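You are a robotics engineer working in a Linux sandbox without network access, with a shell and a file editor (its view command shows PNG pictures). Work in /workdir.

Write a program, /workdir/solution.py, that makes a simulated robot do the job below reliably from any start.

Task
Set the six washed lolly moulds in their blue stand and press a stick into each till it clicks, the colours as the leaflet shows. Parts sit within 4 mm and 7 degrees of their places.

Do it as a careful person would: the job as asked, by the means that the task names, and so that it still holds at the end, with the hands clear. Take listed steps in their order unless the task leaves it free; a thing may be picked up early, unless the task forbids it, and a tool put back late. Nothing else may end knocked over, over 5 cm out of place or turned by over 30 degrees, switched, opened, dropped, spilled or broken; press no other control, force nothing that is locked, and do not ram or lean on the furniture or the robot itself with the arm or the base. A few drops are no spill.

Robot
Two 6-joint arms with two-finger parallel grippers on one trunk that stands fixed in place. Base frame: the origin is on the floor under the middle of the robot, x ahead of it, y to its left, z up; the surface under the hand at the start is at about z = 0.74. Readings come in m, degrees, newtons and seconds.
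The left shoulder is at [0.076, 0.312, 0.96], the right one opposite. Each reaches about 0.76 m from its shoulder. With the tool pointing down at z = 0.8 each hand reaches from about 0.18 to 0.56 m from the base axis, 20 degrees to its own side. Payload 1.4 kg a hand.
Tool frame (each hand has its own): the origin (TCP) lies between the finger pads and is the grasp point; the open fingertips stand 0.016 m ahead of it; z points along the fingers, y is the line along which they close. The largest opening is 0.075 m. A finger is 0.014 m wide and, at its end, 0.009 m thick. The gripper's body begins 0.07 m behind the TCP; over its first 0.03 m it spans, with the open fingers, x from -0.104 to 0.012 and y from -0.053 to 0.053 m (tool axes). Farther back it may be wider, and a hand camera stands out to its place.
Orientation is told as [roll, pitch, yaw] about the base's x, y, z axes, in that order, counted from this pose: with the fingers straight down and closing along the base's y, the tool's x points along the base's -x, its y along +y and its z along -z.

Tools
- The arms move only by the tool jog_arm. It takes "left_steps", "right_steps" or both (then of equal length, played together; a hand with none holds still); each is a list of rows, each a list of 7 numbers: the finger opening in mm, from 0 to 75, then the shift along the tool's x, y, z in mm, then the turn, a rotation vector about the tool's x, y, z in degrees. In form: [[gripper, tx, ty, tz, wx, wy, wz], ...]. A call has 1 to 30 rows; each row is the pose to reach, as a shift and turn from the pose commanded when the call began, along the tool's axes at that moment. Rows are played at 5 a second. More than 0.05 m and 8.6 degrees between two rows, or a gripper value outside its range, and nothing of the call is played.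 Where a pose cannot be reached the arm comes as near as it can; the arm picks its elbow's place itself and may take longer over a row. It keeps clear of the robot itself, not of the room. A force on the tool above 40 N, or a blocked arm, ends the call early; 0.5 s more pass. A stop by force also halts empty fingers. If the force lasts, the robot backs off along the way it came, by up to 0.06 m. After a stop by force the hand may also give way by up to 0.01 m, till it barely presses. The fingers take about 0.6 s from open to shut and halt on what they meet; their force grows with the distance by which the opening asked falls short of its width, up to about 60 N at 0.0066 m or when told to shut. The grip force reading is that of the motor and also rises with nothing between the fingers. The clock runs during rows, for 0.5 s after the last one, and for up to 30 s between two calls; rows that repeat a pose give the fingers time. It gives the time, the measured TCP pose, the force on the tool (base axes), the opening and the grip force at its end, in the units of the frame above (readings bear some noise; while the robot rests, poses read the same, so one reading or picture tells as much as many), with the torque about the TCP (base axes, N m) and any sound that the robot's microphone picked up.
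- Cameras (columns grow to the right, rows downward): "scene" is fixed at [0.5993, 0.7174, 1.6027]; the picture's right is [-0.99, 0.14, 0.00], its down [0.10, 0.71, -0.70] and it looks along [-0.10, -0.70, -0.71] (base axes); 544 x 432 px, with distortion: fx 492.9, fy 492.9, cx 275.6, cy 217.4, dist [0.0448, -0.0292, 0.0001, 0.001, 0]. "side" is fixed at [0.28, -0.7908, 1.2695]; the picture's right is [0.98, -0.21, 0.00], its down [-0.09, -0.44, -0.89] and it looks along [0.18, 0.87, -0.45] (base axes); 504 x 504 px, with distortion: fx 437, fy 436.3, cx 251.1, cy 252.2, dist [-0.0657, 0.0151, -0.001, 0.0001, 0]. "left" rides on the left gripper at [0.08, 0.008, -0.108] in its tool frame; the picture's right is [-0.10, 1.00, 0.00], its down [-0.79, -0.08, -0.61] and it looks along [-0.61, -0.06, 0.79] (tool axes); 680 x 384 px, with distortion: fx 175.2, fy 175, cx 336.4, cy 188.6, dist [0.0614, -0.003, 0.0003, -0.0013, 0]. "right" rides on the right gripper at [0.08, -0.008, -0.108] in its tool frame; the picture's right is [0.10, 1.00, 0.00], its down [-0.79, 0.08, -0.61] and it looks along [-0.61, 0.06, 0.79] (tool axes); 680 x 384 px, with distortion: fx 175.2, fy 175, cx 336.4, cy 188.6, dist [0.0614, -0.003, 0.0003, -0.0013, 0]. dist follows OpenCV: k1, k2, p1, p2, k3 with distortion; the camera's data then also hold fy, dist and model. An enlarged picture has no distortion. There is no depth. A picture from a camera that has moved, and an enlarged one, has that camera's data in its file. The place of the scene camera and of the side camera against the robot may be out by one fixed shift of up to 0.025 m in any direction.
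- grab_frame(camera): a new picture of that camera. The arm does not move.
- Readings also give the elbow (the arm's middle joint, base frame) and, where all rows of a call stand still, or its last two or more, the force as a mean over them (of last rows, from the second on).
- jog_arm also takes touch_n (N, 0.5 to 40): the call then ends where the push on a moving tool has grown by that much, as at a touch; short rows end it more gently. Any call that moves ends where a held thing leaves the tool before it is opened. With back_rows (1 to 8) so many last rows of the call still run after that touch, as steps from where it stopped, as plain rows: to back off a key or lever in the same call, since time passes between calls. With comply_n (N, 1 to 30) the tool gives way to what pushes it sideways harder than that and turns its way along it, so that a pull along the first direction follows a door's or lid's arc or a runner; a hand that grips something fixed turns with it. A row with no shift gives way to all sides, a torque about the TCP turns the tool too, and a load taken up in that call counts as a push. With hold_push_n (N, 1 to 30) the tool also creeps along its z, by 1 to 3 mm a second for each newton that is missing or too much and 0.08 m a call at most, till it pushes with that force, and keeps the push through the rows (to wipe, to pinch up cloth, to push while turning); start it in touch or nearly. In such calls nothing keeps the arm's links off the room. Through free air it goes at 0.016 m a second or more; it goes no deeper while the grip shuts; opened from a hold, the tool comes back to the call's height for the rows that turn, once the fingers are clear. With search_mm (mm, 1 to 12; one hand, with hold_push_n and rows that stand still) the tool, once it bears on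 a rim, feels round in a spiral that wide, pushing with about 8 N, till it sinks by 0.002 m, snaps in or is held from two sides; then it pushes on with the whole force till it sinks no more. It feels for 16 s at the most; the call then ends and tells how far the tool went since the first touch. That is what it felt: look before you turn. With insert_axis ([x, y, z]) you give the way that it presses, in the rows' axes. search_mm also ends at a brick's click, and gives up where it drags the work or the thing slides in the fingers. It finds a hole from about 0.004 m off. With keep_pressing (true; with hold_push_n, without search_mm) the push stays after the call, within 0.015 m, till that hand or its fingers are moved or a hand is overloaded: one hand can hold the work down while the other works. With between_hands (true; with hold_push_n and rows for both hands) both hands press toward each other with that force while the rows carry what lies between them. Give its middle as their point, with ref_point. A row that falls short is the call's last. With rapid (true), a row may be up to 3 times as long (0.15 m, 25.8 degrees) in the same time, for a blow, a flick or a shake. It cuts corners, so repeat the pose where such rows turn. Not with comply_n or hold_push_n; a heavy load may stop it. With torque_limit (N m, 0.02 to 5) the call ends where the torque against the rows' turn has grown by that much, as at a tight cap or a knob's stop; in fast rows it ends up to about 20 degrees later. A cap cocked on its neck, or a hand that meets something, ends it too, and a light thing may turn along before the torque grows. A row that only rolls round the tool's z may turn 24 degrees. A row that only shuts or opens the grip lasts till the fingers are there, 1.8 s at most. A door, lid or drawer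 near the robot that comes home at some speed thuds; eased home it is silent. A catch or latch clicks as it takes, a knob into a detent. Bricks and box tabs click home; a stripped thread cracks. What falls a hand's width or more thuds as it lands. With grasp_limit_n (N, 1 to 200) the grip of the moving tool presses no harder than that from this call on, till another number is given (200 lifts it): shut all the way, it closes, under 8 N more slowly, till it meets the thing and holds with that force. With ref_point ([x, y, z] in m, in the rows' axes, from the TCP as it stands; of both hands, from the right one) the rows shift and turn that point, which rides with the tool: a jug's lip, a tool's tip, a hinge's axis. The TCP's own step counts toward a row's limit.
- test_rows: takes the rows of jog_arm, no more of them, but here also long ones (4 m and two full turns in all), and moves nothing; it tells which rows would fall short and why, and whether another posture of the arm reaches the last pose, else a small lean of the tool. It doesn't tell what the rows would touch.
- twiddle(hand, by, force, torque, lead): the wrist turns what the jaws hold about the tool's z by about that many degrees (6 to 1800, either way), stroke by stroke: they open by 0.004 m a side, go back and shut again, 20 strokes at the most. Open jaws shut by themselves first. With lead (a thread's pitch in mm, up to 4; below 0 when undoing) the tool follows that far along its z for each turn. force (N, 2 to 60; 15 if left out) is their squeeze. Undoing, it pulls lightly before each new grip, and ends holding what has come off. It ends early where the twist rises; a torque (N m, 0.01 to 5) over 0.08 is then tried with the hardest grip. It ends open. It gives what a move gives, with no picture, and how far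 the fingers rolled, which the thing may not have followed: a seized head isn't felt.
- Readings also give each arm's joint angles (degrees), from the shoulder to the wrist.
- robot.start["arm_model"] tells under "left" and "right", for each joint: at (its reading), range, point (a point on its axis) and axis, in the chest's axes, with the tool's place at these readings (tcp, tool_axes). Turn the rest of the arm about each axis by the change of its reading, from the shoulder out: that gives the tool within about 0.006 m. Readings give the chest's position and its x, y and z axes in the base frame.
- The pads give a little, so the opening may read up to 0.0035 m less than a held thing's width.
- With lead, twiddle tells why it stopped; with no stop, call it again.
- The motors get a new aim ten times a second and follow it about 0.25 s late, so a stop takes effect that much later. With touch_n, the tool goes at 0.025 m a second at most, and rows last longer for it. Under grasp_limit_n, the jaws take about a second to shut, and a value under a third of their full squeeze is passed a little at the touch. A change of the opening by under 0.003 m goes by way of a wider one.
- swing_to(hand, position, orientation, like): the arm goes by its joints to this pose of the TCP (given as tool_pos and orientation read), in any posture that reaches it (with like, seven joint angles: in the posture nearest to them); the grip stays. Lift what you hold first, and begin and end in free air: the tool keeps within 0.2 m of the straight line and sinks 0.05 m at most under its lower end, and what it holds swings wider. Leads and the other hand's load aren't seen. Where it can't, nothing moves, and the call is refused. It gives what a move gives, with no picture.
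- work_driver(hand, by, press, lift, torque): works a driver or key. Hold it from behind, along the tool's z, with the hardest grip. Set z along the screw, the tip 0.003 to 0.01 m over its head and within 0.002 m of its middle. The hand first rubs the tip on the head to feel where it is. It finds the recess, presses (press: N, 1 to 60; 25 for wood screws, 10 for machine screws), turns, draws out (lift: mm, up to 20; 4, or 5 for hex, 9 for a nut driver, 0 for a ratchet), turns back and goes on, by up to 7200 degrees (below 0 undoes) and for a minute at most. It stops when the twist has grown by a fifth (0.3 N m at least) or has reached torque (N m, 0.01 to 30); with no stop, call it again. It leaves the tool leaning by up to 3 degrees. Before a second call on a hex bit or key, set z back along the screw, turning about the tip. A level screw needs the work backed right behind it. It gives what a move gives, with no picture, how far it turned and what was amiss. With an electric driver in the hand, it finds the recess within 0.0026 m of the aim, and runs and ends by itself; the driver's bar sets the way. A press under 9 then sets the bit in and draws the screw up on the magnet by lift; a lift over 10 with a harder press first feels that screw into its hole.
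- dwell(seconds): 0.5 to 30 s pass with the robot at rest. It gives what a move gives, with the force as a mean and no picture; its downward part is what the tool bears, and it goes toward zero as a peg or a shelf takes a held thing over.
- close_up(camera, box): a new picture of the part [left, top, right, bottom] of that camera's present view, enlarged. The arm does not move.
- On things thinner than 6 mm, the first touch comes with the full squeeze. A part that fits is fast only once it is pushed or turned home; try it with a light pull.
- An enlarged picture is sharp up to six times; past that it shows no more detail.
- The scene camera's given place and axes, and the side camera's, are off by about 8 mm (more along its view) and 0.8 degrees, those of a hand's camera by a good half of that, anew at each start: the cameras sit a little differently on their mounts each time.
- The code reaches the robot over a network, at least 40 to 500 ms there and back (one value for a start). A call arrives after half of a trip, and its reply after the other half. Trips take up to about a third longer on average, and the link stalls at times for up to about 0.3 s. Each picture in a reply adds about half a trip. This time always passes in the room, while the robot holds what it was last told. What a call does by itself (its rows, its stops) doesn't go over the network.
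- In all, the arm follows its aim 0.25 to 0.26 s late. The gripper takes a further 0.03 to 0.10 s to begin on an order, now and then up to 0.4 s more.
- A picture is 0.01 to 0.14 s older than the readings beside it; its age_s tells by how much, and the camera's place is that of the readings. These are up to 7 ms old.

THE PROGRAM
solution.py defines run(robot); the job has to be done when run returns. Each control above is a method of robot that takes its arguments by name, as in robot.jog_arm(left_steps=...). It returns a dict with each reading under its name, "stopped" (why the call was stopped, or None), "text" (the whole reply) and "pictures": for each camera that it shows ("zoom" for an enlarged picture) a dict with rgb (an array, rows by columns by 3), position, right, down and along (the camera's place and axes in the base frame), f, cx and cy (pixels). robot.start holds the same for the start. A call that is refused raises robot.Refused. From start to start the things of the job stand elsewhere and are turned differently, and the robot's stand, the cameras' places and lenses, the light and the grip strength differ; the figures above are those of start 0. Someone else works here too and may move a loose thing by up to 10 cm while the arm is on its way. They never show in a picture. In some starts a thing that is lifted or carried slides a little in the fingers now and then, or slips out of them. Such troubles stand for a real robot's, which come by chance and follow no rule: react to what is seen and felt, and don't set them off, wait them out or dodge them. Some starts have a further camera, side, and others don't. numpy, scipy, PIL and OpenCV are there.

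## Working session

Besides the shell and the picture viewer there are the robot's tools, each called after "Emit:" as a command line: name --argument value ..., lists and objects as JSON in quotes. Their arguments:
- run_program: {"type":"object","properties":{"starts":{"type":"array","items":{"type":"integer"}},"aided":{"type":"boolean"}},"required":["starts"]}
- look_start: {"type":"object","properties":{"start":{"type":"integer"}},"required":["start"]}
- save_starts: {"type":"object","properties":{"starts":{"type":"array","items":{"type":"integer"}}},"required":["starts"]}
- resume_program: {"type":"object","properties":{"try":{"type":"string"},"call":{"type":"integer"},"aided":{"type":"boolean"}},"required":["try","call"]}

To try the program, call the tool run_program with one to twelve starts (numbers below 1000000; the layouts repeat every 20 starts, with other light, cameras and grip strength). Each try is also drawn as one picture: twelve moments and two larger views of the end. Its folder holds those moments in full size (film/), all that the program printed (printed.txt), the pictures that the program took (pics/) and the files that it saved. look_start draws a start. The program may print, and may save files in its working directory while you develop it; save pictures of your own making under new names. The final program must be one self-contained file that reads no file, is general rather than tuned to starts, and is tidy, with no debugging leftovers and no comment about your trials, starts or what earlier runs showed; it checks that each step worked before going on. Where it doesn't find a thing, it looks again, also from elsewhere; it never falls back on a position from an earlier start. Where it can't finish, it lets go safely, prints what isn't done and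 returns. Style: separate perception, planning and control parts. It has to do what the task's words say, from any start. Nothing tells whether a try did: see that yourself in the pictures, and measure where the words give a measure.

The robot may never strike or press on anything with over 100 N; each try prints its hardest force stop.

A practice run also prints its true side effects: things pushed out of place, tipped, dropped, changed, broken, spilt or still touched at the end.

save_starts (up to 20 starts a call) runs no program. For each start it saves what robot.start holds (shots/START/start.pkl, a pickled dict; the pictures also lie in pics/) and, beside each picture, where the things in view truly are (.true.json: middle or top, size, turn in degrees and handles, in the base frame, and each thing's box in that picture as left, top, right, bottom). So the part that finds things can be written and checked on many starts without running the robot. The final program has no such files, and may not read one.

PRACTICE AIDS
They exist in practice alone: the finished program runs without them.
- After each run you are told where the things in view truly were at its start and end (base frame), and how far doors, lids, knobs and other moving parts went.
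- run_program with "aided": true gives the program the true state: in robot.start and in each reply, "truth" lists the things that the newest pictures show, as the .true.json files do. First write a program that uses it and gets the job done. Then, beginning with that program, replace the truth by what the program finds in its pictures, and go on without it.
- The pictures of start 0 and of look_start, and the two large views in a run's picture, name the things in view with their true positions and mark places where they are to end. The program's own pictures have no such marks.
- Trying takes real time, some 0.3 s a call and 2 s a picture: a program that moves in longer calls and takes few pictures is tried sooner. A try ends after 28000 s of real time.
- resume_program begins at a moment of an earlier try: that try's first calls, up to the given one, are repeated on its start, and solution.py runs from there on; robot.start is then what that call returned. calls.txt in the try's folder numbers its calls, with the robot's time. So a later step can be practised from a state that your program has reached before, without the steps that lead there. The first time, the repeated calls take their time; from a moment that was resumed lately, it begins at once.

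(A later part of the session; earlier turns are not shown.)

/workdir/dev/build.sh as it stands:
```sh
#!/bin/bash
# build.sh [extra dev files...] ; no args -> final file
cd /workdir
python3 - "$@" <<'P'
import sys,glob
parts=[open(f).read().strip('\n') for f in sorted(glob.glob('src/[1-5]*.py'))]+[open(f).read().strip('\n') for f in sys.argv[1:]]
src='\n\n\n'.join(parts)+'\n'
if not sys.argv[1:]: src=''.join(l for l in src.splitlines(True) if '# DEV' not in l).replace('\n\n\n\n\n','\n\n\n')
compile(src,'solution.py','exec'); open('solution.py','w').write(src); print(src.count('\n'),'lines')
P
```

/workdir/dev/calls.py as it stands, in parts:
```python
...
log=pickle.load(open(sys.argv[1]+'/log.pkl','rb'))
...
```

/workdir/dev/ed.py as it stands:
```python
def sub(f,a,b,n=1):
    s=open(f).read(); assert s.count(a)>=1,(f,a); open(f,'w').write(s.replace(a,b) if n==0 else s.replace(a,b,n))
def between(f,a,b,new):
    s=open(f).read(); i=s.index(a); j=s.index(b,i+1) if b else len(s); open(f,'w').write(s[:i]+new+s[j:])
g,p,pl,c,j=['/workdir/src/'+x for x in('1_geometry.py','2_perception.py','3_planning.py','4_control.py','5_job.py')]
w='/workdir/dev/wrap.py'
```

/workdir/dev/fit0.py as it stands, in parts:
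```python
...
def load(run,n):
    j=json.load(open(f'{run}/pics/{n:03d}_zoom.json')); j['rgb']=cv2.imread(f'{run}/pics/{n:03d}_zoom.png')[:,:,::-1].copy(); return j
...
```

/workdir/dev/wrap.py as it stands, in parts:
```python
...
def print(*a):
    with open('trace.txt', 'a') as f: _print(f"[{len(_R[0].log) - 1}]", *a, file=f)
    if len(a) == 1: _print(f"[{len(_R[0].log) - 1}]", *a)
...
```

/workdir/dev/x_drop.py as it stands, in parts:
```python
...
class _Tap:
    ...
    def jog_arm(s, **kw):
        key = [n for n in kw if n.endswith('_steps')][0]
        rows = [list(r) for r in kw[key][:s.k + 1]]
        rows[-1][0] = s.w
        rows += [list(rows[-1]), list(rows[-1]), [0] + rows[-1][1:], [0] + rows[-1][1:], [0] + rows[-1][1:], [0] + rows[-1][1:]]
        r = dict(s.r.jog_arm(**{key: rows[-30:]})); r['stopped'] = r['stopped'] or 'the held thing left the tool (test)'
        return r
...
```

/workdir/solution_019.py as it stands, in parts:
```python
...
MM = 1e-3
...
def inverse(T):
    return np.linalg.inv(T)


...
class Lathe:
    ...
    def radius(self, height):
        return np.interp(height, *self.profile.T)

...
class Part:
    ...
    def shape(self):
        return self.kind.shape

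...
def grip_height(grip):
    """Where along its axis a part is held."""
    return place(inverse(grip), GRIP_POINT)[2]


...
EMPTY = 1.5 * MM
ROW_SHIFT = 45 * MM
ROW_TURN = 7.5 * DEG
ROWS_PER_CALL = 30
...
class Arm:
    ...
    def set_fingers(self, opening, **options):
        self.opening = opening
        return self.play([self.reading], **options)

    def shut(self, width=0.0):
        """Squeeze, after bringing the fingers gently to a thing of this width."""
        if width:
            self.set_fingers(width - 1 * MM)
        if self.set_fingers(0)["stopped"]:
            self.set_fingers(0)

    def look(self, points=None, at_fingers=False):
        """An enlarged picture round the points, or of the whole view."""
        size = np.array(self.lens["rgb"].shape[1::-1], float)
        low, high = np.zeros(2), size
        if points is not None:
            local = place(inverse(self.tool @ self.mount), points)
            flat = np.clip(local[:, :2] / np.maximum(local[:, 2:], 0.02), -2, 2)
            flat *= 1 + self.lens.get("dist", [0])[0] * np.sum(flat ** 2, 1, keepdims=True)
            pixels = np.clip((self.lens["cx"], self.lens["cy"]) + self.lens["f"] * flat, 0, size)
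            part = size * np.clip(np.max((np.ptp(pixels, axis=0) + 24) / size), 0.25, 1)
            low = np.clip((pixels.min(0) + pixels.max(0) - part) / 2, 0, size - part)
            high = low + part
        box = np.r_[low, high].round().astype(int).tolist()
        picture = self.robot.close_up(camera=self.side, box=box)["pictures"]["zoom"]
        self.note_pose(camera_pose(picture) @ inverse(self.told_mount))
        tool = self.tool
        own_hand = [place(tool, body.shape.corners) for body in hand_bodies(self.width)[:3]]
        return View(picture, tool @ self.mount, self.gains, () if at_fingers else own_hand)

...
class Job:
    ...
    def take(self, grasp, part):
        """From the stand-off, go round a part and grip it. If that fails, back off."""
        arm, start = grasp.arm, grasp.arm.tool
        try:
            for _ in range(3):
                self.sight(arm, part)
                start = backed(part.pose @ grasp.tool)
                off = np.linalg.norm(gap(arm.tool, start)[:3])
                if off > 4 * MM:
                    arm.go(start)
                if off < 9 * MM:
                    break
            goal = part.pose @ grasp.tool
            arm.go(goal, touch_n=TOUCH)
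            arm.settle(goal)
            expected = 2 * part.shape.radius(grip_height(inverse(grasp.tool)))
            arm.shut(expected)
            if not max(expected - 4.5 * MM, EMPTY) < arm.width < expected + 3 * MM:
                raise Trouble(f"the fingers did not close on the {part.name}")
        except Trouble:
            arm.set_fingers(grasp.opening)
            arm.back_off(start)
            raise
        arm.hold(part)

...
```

```bash
cd /workdir && cat dev/calls.py; cat > dev/stops.py <<'E'
import pickle,sys,numpy as np
np.set_printoptions(precision=3,suppress=True,linewidth=220)
for d in sys.argv[1:]:
    try: log=pickle.load(open(d+'/log.pkl','rb'))
    except Exception: continue
    for i,(n,k,r) in enumerate(log):
        s=r.get('stopped')
        if s and 'touch' not in str(s) and 'left the' not in str(s):
            print('==',d,i,s)
            for j in range(i-3,i+3):
                n,k,r=log[j]
                if n!='jog_arm': print('  ',j,n); continue
                side='left' if 'left_steps' in k else 'right'; rows=k[side+'_steps']
                print('  ',j,side,len(rows),np.array(rows[-1]),{a:b for a,b in k.items() if 'steps' not in a},'pos',r[side+'_tool_pos'],'F',r[side+'_ft_force'],'w',r['left_gripper_width'],r['right_gripper_width'],r['stopped'])
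E
python3 dev/stops.py runs/01[467]* | cut -c1-260 | head -70
```

```text
import pickle,sys,numpy as np
log=pickle.load(open(sys.argv[1]+'/log.pkl','rb'))
for i in range(int(sys.argv[2]),int(sys.argv[3])+1):
    n,k,r=log[i]; key=[x for x in k if x.endswith('_steps')]
    side=key[0].split('_')[0] if key else sys.argv[4] if len(sys.argv)>4 else 'left'
    print(i,n,side,len(k[key[0]]) if key else '',{a:b for a,b in k.items() if a not in key},r.get('time_s'),r.get(side+'_tool_pos'),r.get(side+'_joint angles'),r.get(side+'_gripper_width'),r.get(side+'_ft_force'),[p.get('age_s') for p in r.get('pictures',{}).values()],(r.get('stopped') or '')[:60])
== runs/014_start12 111 stopped in row 1 (right hand): the force on the tool changed by as much as was asked; the commanded pose now lies on the row's line, as far along as the tool got
   108 right 1 [ 0.    -1.835  0.41   1.294  0.093 -0.734 -0.156] {} pos [0.5165, -0.0065, 0.8542] F [2.4, 1.1, -0.6] w 0.0477 0.0334 None
   109 right 1 [ 0.    -2.451 -0.11  -2.291 -0.363 -0.235 -0.059] {} pos [0.5182, -0.0069, 0.8563] F [6.8, 5.1, -0.2] w 0.0477 0.0334 None
   110 right 1 [ 0.    -0.41   1.105 -0.949 -0.174  0.063  0.122] {} pos [0.5189, -0.0058, 0.8578] F [-0.3, -0.1, -0.3] w 0.0477 0.0334 None
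   111 right 1 [ 0.     7.651  0.526 12.348 -0.129  0.364  0.214] {'touch_n': 10.0} pos [0.518, -0.0062, 0.8553] F [-3.8, -1.5, -0.7] w 0.0477 0.0334 stopped in row 1 (right hand): the force on the tool changed by as much as was asked; the commanded pose now l
   112 right 1 [53.148 -0.    -0.     0.     0.    -0.    -0.   ] {} pos [0.5189, -0.0048, 0.8583] F [-4.3, -3.0, -1.3] w 0.0477 0.0536 None
   113 right 3 [ 53.148  -1.134   0.779 -44.908  -0.002   0.01    0.001] {} pos [0.5026, -0.0144, 0.8963] F [7.0, 4.3, 0.8] w 0.0477 0.0536 None
== runs/014_start12 124 stopped in row 1 (left hand): the force on the tool passed its limit at 40 N (the readings are from after the stop); the commanded pose is now the measured one
   121 left 1 [47.8   -1.879  0.923 -3.686  0.134 -0.967 -0.572] {} pos [0.3841, 0.2482, 0.8163] F [1.5, -0.8, -0.6] w 0.0476 0.0536 None
   122 left 3 [47.8    0.058 -0.706 45.302  0.282 -0.124  0.053] {'touch_n': 20} pos [0.4013, 0.2487, 0.7768] F [-3.9, 0.0, 1.1] w 0.0476 0.0536 None
   123 left 1 [47.8    1.986 -1.281  2.246  0.399  0.278  0.611] {} pos [0.4006, 0.2477, 0.7741] F [-1.3, 0.4, 2.6] w 0.0476 0.0536 None
   124 left 1 [ 0. -0.  0.  0.  0.  0. -0.] {} pos [0.4018, 0.2484, 0.7757] F [-3.3, 0.3, 2.1] w 0.0277 0.0536 stopped in row 1 (left hand): the force on the tool passed its limit at 40 N (the readings are from after the stop); the commanded pose is now the me
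   125 left 1 [ 0.  0.  0.  0. -0. -0.  0.] {} pos [0.4019, 0.2484, 0.7757] F [-2.8, 0.9, 0.4] w 0.0277 0.0536 None
   126 left 3 [  0.    -13.053  -0.049 -32.566   0.003  -0.027  -0.001] {} pos [0.4015, 0.2494, 0.8091] F [2.7, -0.9, -3.1] w 0.0277 0.0536 None
== runs/014_start7 271 stopped in row 1 (right hand): the force on the tool changed by as much as was asked; the commanded pose now lies on the row's line, as far along as the tool got
   268 right 5 [ 0.    36.891  5.818 71.316 -0.49  -0.423 -0.23 ] {'touch_n': 20} pos [0.4481, 0.0686, 0.8626] F [-7.0, -8.0, -0.8] w 0.0477 0.0336 None
   269 right 1 [ 0.     0.913 -0.403  1.198  0.209  0.178 -0.259] {} pos [0.4482, 0.0694, 0.8614] F [-7.5, -8.1, -1.1] w 0.0477 0.0336 None
   270 right 1 [ 0.     0.699 -1.149 -0.014 -0.096  0.186 -0.084] {} pos [0.4484, 0.0672, 0.8604] F [6.0, 6.6, 0.0] w 0.0477 0.0336 None
   271 right 1 [ 0.     6.254  1.7   11.635 -0.049  0.091  0.009] {'touch_n': 10.0} pos [0.4487, 0.0686, 0.8495] F [-2.7, -3.0, 1.1] w 0.0477 0.0336 stopped in row 1 (right hand): the force on the tool changed by as much as was asked; the commanded pose now li
   272 right 1 [53.157 -0.     0.     0.     0.     0.    -0.   ] {} pos [0.448, 0.0691, 0.8495] F [-1.7, -1.9, -0.3] w 0.0477 0.0537 None
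   273 right 3 [ 53.157  -2.186  -1.902 -44.766  -0.041  -0.03    0.012] {} pos [0.4311, 0.0621, 0.8874] F [-1.4, -2.2, -1.6] w 0.0477 0.0537 None
== runs/014_start7 389 stopped in row 3 (right hand): the force on the tool changed by as much as was asked; the commanded pose now lies on the row's line, as far along as the tool got
   386 right 11 [ 34.     51.624  48.651 126.7    -7.168  -3.735  58.365] {} pos [0.4658, -0.1582, 0.8223] F [8.1, 1.3, -2.0] w 0.0477 0.034 None
   387 close_up
   388 right 1 [34.    -1.806  3.52  -4.306 -0.824 -0.29   0.035] {} pos [0.4672, -0.1551, 0.8266] F [-3.6, -0.3, -1.6] w 0.0477 0.034 None
   389 right 3 [34.     2.673  2.255 44.432  0.058 -0.081 -0.293] {'touch_n': 20} pos [0.4713, -0.148, 0.8045] F [0.0, 0.0, 4.7] w 0.0477 0.0339 stopped in row 3 (right hand): the force on the tool changed by as much as was asked; the commanded pose now lies o
   390 right 1 [34.  0. -0.  0. -0.  0. -0.] {} pos [0.4712, -0.148, 0.8048] F [0.7, 0.5, 4.7] w 0.0477 0.0339 None
   391 right 2 [ 34.      1.803  -1.233 -23.736  -0.635   0.707  -0.526] {} pos [0.4649, -0.1538, 0.8229] F [7.7, 2.3, -2.2] w 0.0477 0.034 None
== runs/016_start103 233 stopped in row 1 (left hand): the force on the tool passed its limit at 40 N (the readings are from after the stop); the commanded pose is now the measured one
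   230 left 3 [47.8   -4.411  2.545 42.512  0.341  0.549  0.188] {'touch_n': 20} pos [0.5722, 0.3231, 0.7697] F [-7.3, -0.4, 1.2] w 0.048 0.0534 None
   231 left 1 [47.8    0.569 -0.402  0.988 -0.009  0.105 -0.244] {} pos [0.5733, 0.3232, 0.7688] F [-7.7, -1.2, 1.3] w 0.048 0.0534 None
   232 left 1 [47.8    1.377 -0.558 -0.175 -0.282  0.206 -0.15 ] {} pos [0.5723, 0.3229, 0.7682] F [-9.8, -1.9, 0.8] w 0.048 0.0534 None
   233 left 1 [ 0.  0.  0.  0.  0. -0. -0.] {} pos [0.5734, 0.3229, 0.77] F [-8.0, -0.5, 0.9] w 0.0283 0.0534 stopped in row 1 (left hand): the force on the tool passed its limit at 40 N (the readings are from after the stop); the commanded pose is now the mea
   234 left 1 [ 0.  0.  0.  0. -0.  0. -0.] {} pos [0.5735, 0.3229, 0.7701] F [-6.0, -0.1, 0.1] w 0.0283 0.0534 None
   235 left 3 [  0.     -9.713  -0.253 -33.637   0.002  -0.006  -0.001] {} pos [0.5731, 0.3233, 0.8003] F [0.8, -0.1, -3.1] w 0.0283 0.0534 None
== runs/017_start108 121 stopped in row 1 (right hand): the force on the tool changed by as much as was asked; the commanded pose now lies on the row's line, as far along as the tool got
   118 right 1 [ 0.    -0.233 -0.357  2.431 -0.056 -0.225 -0.132] {} pos [0.5211, -0.0137, 0.8482] F [-7.3, -3.6, 0.2] w 0.0485 0.0342 None
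   119 right 1 [ 0.    -1.338 -0.277 -1.382 -0.056 -0.525 -0.132] {} pos [0.5235, -0.0141, 0.8477] F [-6.3, -3.1, -0.4] w 0.0485 0.0342 None
   120 right 1 [ 0.    -0.18   1.577 -2.528 -0.011  0.175 -0.043] {} pos [0.5224, -0.0123, 0.8506] F [-2.0, -1.9, 0.1] w 0.0485 0.0342 None
   121 right 1 [ 0.     7.805 -0.34  12.377 -0.074  0.277  0.224] {'touch_n': 10.0} pos [0.521, -0.0129, 0.846] F [3.2, 0.9, 0.4] w 0.0485 0.0342 stopped in row 1 (right hand): the force on the tool changed by as much as was asked; the commanded pose now lies 
   122 right 1 [53.157 -0.     0.     0.    -0.    -0.    -0.   ] {} pos [0.5221, -0.012, 0.8482] F [-3.8, -2.6, -1.0] w 0.0485 0.0531 None
   123 right 3 [ 53.157   2.499  -0.727 -44.821  -0.024   0.024   0.012] {} pos [0.506, -0.0257, 0.8855] F [6.3, 4.4, -1.4] w 0.0485 0.0531 None
== runs/017_start108 134 stopped in row 1 (left hand): the force on the tool passed its limit at 40 N (the readings are from after the stop); the commanded pose is now the measured one
   131 left 3 [47.8   -4.482  1.732 45.689 -0.475 -0.357 -0.349] {'touch_n': 20} pos [0.4018, 0.2495, 0.7688] F [-4.2, 0.9, 2.3] w 0.048 0.0531 None
   132 left 1 [47.8    1.338  0.793 -1.491  0.091 -0.045  0.118] {} pos [0.4006, 0.2508, 0.7691] F [-1.4, -0.1, -0.6] w 0.048 0.0531 None
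   133 left 1 [28.8 -0.   0.   0.  -0.   0.  -0. ] {} pos [0.4018, 0.2509, 0.7699] F [-1.4, -0.6, 0.9] w 0.0312 0.0531 None
   134 left 1 [ 0.  0.  0.  0.  0. -0.  0.] {} pos [0.402, 0.2519, 0.7705] F [-4.4, 0.8, 2.7] w 0.0283 0.0531 stopped in row 1 (left hand): the force on the tool passed its limit at 40 N (the readings are from after the stop); the commanded pose is now the mea
   135 left 1 [ 0.  0.  0.  0. -0.  0. -0.] {} pos [0.4021, 0.2518, 0.7705] F [-1.8, 0.9, 2.5] w 0.0283 0.0531 None
   136 left 3 [  0.    -10.68    0.185 -33.202   0.002  -0.015  -0.001] {} pos [0.4016, 0.2526, 0.804] F [3.6, -1.7, -3.5] w 0.0283 0.0531 None
== runs/017_start108 154 stopped in row 1 (right hand): the force on the tool changed by as much as was asked; the commanded pose now lies on the row's line, as far along as the tool got
   151 right 6 [ 0.    48.431  3.625 68.711 -0.372  1.006 -0.161] {'touch_n': 20} pos [0.5229, 0.0519, 0.8455] F [2.8, 2.5, 1.3] w 0.048 0.0332 None
   152 right 1 [ 0.    -3.029  1.756 -1.922 -0.201 -0.882  0.311] {} pos [0.5221, 0.0538, 0.8443] F [2.0, 1.3, 0.2] w 0.048 0.0332 None
   153 right 1 [ 0.    -3.133 -0.231 -3.206 -0.    -0.583  0.301] {} pos [0.5233, 0.0545, 0.849] F [8.9, 6.7, -0.2] w 0.048 0.0332 None
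   154 right 1 [ 0.     8.194  0.507 11.738 -0.025  0.306 -0.226] {'touch_n': 10.0} pos [0.5223, 0.055, 0.8396] F [1.7, -0.3, -0.2] w 0.048 0.0332 stopped in row 1 (right hand): the force on the tool changed by as much as was asked; the commanded pose now lies
   155 right 1 [52.988 -0.     0.     0.     0.    -0.     0.   ] {} pos [0.5232, 0.0555, 0.8398] F [2.1, 1.1, 0.2] w 0.048 0.0534 None
   156 right 3 [ 52.988   2.383  -1.023 -44.803  -0.007   0.022   0.004] {} pos [0.5021, 0.0389, 0.8746] F [7.2, 5.5, -1.3] w 0.048 0.0534 None
== runs/017_start116 134 stopped in row 1 (right hand): the force on the tool changed by as much as was asked; the commanded pose now lies on the row's line, as far along as the tool got
   131 right 1 [ 0.     2.293  0.777  1.256  0.227  0.223 -0.167] {} pos [0.5191, 0.0549, 0.9342] F [8.6, 5.5, 1.7] w 0.0477 0.0338 None
   132 right 5 [ 0.    42.443  3.699 64.494 -0.16  -0.536 -0.048] {'touch_n': 20} pos [0.5185, 0.0574, 0.8606] F [-1.5, -1.6, 1.8] w 0.0477 0.0338 None
   133 right 1 [ 0.     2.599 -0.791  2.712 -0.204  0.167  0.009] {} pos [0.5195, 0.0564, 0.8572] F [-0.5, -0.6, 1.6] w 0.0477 0.0338 None
   134 right 1 [ 0.     8.696  0.976 11.331  0.026  0.26  -0.241] {'touch_n': 10.0} pos [0.5197, 0.0572, 0.844] F [-3.2, -3.5, 0.3] w 0.0477 0.0338 stopped in row 1 (right hand): the force on the tool changed by as much as was asked; the commanded pose now lie
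   135 right 1 [53.324  0.     0.     0.     0.     0.    -0.   ] {} pos [0.5201, 0.0563, 0.8452] F [-3.5, -2.6, -1.5] w 0.0477 0.0528 None
   136 right 3 [ 53.324   0.47   -0.129 -44.861  -0.003   0.018   0.001] {} pos [0.5001, 0.0401, 0.8801] F [6.0, 4.7, -0.6] w 0.0477 0.0528 None
== runs/017_start117 114 stopped in row 1 (left hand): the force on the tool passed its limit at 40 N (the readings are from after the stop); the commanded pose is now the measured one
   111 close_up
   112 left 1 [47.8   -3.158 -3.808  1.457  0.039 -0.896 -0.291] {} pos [0.3855, 0.2461, 0.8188] F [-3.4, 0.7, 1.6] w 0.0479 0.0531 None
   113 left 3 [47.8    1.536 -0.037 44.544 -0.124  0.009 -0.071] {'touch_n': 20} pos [0.4016, 0.2449, 0.7765] F [-4.8, 0.8, 1.4] w 0.0479 0.0531 None
   114 left 1 [28.8  0.   0.   0.  -0.   0.   0. ] {} pos [0.4021, 0.2462, 0.7767] F [1.4, 0.2, 0.8] w 0.0278 0.0531 stopped in row 1 (left hand): the force on the tool passed its limit at 40 N (the readings are from after the stop); the commanded pose is now 
   115 left 1 [ 0.  0. -0.  0.  0. -0.  0.] {} pos [0.4021, 0.2457, 0.7766] F [-2.3, -0.1, -0.5] w 0.028 0.0531 None
   116 left 3 [  0.    -13.891  -0.53  -32.36    0.004  -0.031  -0.001] {} pos [0.4016, 0.2461, 0.8105] F [1.2, 0.1, -3.6] w 0.028 0.0531 None
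```

View /workdir/runs/019_start151/film.png

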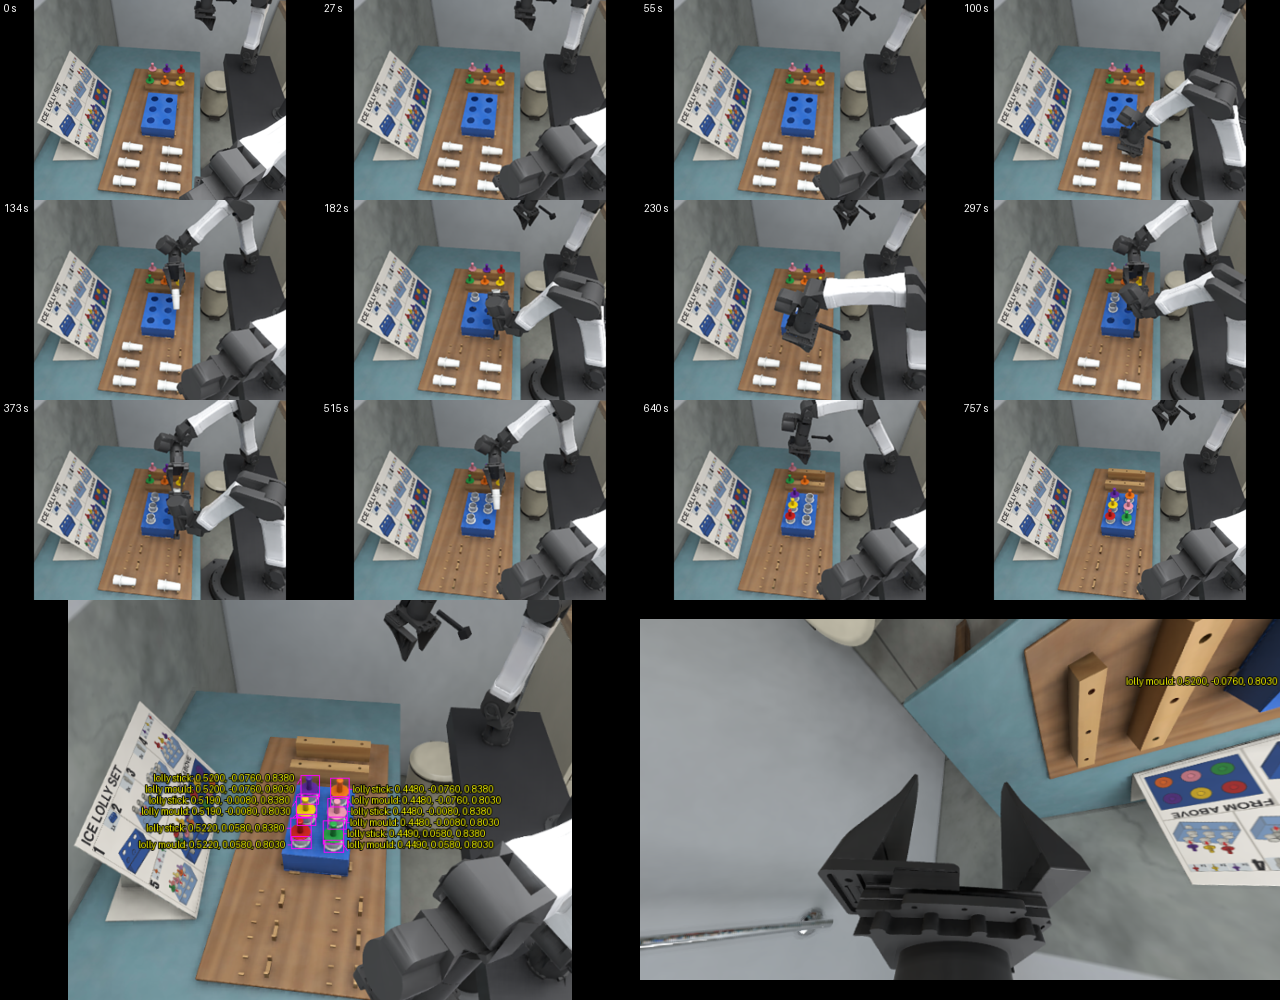

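```bash
cd /workdir && cat > solution.py <<'E'
def run(robot):
    for limit in (7, 25, 200):
        r = robot.jog_arm(left_steps=[[0, 0, 0, 0, 0, 0, 0]], grasp_limit_n=limit)
        print(limit, r["time_s"], r["left_tool_pos"], r["left_ft_force"], r["left_gripper_width"], r["left_grip_force"], r["stopped"])
E
sed -n '131,135p' runs/017_start108/calls.txt
```

```text
131 260.3 s jog_arm
132 261.2 s jog_arm
133 262.2 s jog_arm
134 263.6 s jog_arm
135 264.5 s jog_arm
```

Emit:
resume_program --try "017_start108" --call 132

```text
start 108: the program ran to its end; ended at 264 s after 3 calls; force stops 0; side effects: lolly mould4 is still touched; picture: runs/020_start108/film.png
truly, at the start (base frame, m): lolly mould middle [0.583, 0.325, 0.771], turned -90.0 degrees; lolly mould middle [0.583, 0.25, 0.771], turned -90.0 degrees; lolly mould middle [0.583, 0.175, 0.771], turned -90.0 degrees; lolly mould middle [0.413, 0.325, 0.771], turned -90.0 degrees; lolly mould middle [0.413, 0.25, 0.771], turned -90.0 degrees; lolly mould middle [0.413, 0.175, 0.771], turned -90.0 degrees; lolly stick middle [0.405, -0.31, 0.802], turned -90.0 degrees; lolly stick middle [0.405, -0.21, 0.802], turned -90.0 degrees; lolly stick middle [0.485, -0.31, 0.802], turned -90.0 degrees; lolly stick middle [0.565, -0.21, 0.802], turned -90.0 degrees; lolly stick middle [0.565, -0.31, 0.802], turned -90.0 degrees; lolly stick middle [0.485, -0.21, 0.802], turned -90.0 degrees
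truly, at the end (base frame, m): lolly mould middle [0.583, 0.324, 0.771], turned -91.0 degrees; lolly mould middle [0.583, 0.249, 0.771], turned -91.0 degrees; lolly mould middle [0.52, -0.009, 0.803], turned 140.0 degrees; lolly mould middle [0.413, 0.324, 0.771], turned -91.0 degrees; lolly mould middle [0.413, 0.249, 0.772], turned -91.0 degrees; lolly mould middle [0.519, -0.078, 0.803], turned 141.0 degrees; lolly stick middle [0.405, -0.31, 0.802], turned -90.0 degrees; lolly stick middle [0.405, -0.21, 0.802], turned -90.0 degrees; lolly stick middle [0.485, -0.31, 0.802], turned -90.0 degrees; lolly stick middle [0.565, -0.21, 0.802], turned -90.0 degrees; lolly stick middle [0.565, -0.31, 0.802], turned -90.0 degrees; lolly stick middle [0.485, -0.21, 0.802], turned -90.0 degrees; mould stand middle [0.485, -0.01, 0.783], turned -90.0 degrees; wooden draining board middle [0.505, -0.01, 0.771], turned -90.0 degrees
7 260.7 [0.3986, 0.252, 0.7721] [1.0, 0.4, 1.0] 0.0298 5.8 None
25 262.1 [0.3985, 0.2523, 0.7721] [4.0, -1.3, 0.2] 0.0291 21.7 None
200 263.5 [0.3986, 0.2521, 0.7721] [0.3, 0.1, 0.1] 0.0284 54.9 None
```

Emit:
resume_program --try "017_start117" --call 113

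```text
start 117: the program ran to its end; ended at 227 s after 3 calls; force stops 0; side effects: lolly mould4 is still touched; picture: runs/021_start117/film.png
truly, at the start (base frame, m): lolly mould middle [0.583, 0.325, 0.771], turned -90.0 degrees; lolly mould middle [0.583, 0.25, 0.771], turned -90.0 degrees; lolly mould middle [0.583, 0.175, 0.771], turned -90.0 degrees; lolly mould middle [0.413, 0.325, 0.771], turned -90.0 degrees; lolly mould middle [0.413, 0.25, 0.771], turned -90.0 degrees; lolly mould middle [0.413, 0.175, 0.771], turned -90.0 degrees; lolly stick middle [0.405, -0.31, 0.802], turned -90.0 degrees; lolly stick middle [0.405, -0.21, 0.802], turned -90.0 degrees; lolly stick middle [0.485, -0.31, 0.802], turned -90.0 degrees; lolly stick middle [0.565, -0.21, 0.802], turned -90.0 degrees; lolly stick middle [0.565, -0.31, 0.802], turned -90.0 degrees; lolly stick middle [0.485, -0.21, 0.802], turned -90.0 degrees; mould stand middle [0.485, -0.01, 0.783], turned -90.0 degrees; wooden draining board middle [0.505, -0.01, 0.771], turned -90.0 degrees
truly, at the end (base frame, m): lolly mould middle [0.583, 0.324, 0.771], turned -91.0 degrees; lolly mould middle [0.583, 0.249, 0.771], turned -91.0 degrees; lolly mould middle [0.52, -0.009, 0.803], turned 132.0 degrees; lolly mould middle [0.413, 0.324, 0.771], turned -91.0 degrees; lolly mould middle [0.413, 0.248, 0.771], turned -92.0 degrees; lolly mould middle [0.52, -0.077, 0.803], turned 136.0 degrees; lolly stick middle [0.405, -0.31, 0.802], turned -90.0 degrees; lolly stick middle [0.405, -0.21, 0.802], turned -90.0 degrees; lolly stick middle [0.485, -0.31, 0.802], turned -90.0 degrees; lolly stick middle [0.565, -0.21, 0.802], turned -90.0 degrees; lolly stick middle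 [0.565, -0.31, 0.802], turned -90.0 degrees; lolly stick middle [0.485, -0.21, 0.802], turned -90.0 degrees; mould stand middle [0.485, -0.01, 0.783], turned -90.0 degrees; wooden draining board middle [0.505, -0.01, 0.771], turned -90.0 degrees
7 224.8 [0.4034, 0.2451, 0.7768] [0.0, -0.1, 0.7] 0.0335 7.8 None
25 225.7 [0.403, 0.2456, 0.7766] [2.9, -0.8, -0.2] 0.0319 21.2 None
200 226.6 [0.4025, 0.2458, 0.7763] [1.4, 0.5, 0.4] 0.0287 53.8 None
```

Emit:
resume_program --try "016_start103" --call 232

```text
start 103: the program ran to its end; ended at 425 s after 3 calls; force stops 0; side effects: lolly mould0 is still touched; picture: runs/022_start103/film.png
truly, at the start (base frame, m): lolly mould middle [0.583, 0.325, 0.771], turned -90.0 degrees; lolly mould middle [0.583, 0.25, 0.771], turned -90.0 degrees; lolly mould middle [0.583, 0.175, 0.771], turned -90.0 degrees; lolly mould middle [0.413, 0.325, 0.771], turned -90.0 degrees; lolly mould middle [0.413, 0.25, 0.771], turned -90.0 degrees; lolly mould middle [0.413, 0.175, 0.771], turned -90.0 degrees; lolly stick middle [0.405, -0.31, 0.802], turned -90.0 degrees; lolly stick middle [0.405, -0.21, 0.802], turned -90.0 degrees; lolly stick middle [0.485, -0.31, 0.802], turned -90.0 degrees; lolly stick middle [0.565, -0.21, 0.802], turned -90.0 degrees; lolly stick middle [0.565, -0.31, 0.802], turned -90.0 degrees; lolly stick middle [0.485, -0.21, 0.802], turned -90.0 degrees; mould stand middle [0.485, -0.01, 0.783], turned -90.0 degrees; wooden draining board middle [0.505, -0.01, 0.771], turned -90.0 degrees
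truly, at the end (base frame, m): lolly mould middle [0.583, 0.324, 0.772], turned -91.0 degrees; lolly mould middle [0.447, -0.079, 0.803], turned 140.0 degrees; lolly mould middle [0.519, -0.01, 0.803], turned 142.0 degrees; lolly mould middle [0.447, -0.009, 0.803], turned 123.0 degrees; lolly mould middle [0.519, 0.058, 0.803], turned 133.0 degrees; lolly mould middle [0.52, -0.079, 0.803], turned -136.0 degrees; lolly stick middle [0.405, -0.31, 0.802], turned -90.0 degrees; lolly stick middle [0.405, -0.21, 0.802], turned -90.0 degrees; lolly stick middle [0.485, -0.31, 0.802], turned -90.0 degrees; lolly stick middle [0.565, -0.21, 0.802], turned -90.0 degrees; lolly stick middle [0.565, -0.31, 0.802], turned -90.0 degrees; lolly stick middle [0.485, -0.21, 0.802], turned -90.0 degrees; mould stand middle [0.485, -0.01, 0.783], turned -90.0 degrees; wooden draining board middle [0.505, -0.01, 0.771], turned -90.0 degrees
7 422.9 [0.5724, 0.3227, 0.7684] [-4.2, -0.3, 1.0] 0.0336 7.3 None
25 424.1 [0.5716, 0.3231, 0.7682] [3.7, -0.8, 1.2] 0.0314 21.7 None
200 425.4 [0.5725, 0.3226, 0.7689] [0.5, 0.2, 0.0] 0.0288 56.7 None
```

```bash
cd /workdir && cp -r src src_019 && grep -n "shut(" src/*.py dev/wrap.py dev/x_drop.py && PYTHONPATH=dev python3 - <<'E'
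from ed import *
between(c,'    def shut(self, width=0.0):','    def look(','''    def shut(self, gently=False):
        """Squeeze fully. Done gently, the grip grows in steps, so that the arm can give way to the thing."""
        for limit in GENTLE_GRIPS if gently else ():
            self.set_fingers(0, grasp_limit_n=limit)
        if self.set_fingers(0, grasp_limit_n=FULL_GRIP)["stopped"]:
            self.set_fingers(0)

''')
sub(c,'ROW_SHIFT = 45 * MM\n','GENTLE_GRIPS = (7, 20, 35)\nFULL_GRIP = 200\nROW_SHIFT = 45 * MM\n')
sub(j,'''            expected = 2 * part.shape.radius(grip_height(inverse(grasp.tool)))
            arm.shut(expected)
''','''            arm.shut(gently=True)
            expected = 2 * part.shape.radius(grip_height(inverse(grasp.tool)))
''')
E
dev/build.sh && diff solution_019.py solution.py; cp solution.py solution_023.py
```

```text
src/4_control.py:142:    def shut(self, width=0.0):
src/5_job.py:279:            arm.shut(expected)
src/5_job.py:446:                arm.shut()
1882 lines
1215a1216,1217
> GENTLE_GRIPS = (7, 20, 35)
> FULL_GRIP = 200
1349,1353c1351,1355
<     def shut(self, width=0.0):
<         """Squeeze, after bringing the fingers gently to a thing of this width."""
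<         if width:
<             self.set_fingers(width - 1 * MM)
<         if self.set_fingers(0)["stopped"]:
---
>     def shut(self, gently=False):
>         """Squeeze fully. Done gently, the grip grows in steps, so that the arm can give way to the thing."""
>         for limit in GENTLE_GRIPS if gently else ():
>             self.set_fingers(0, grasp_limit_n=limit)
>         if self.set_fingers(0, grasp_limit_n=FULL_GRIP)["stopped"]:
1661a1664
>             arm.shut(gently=True)
1663d1665
<             arm.shut(expected)
```

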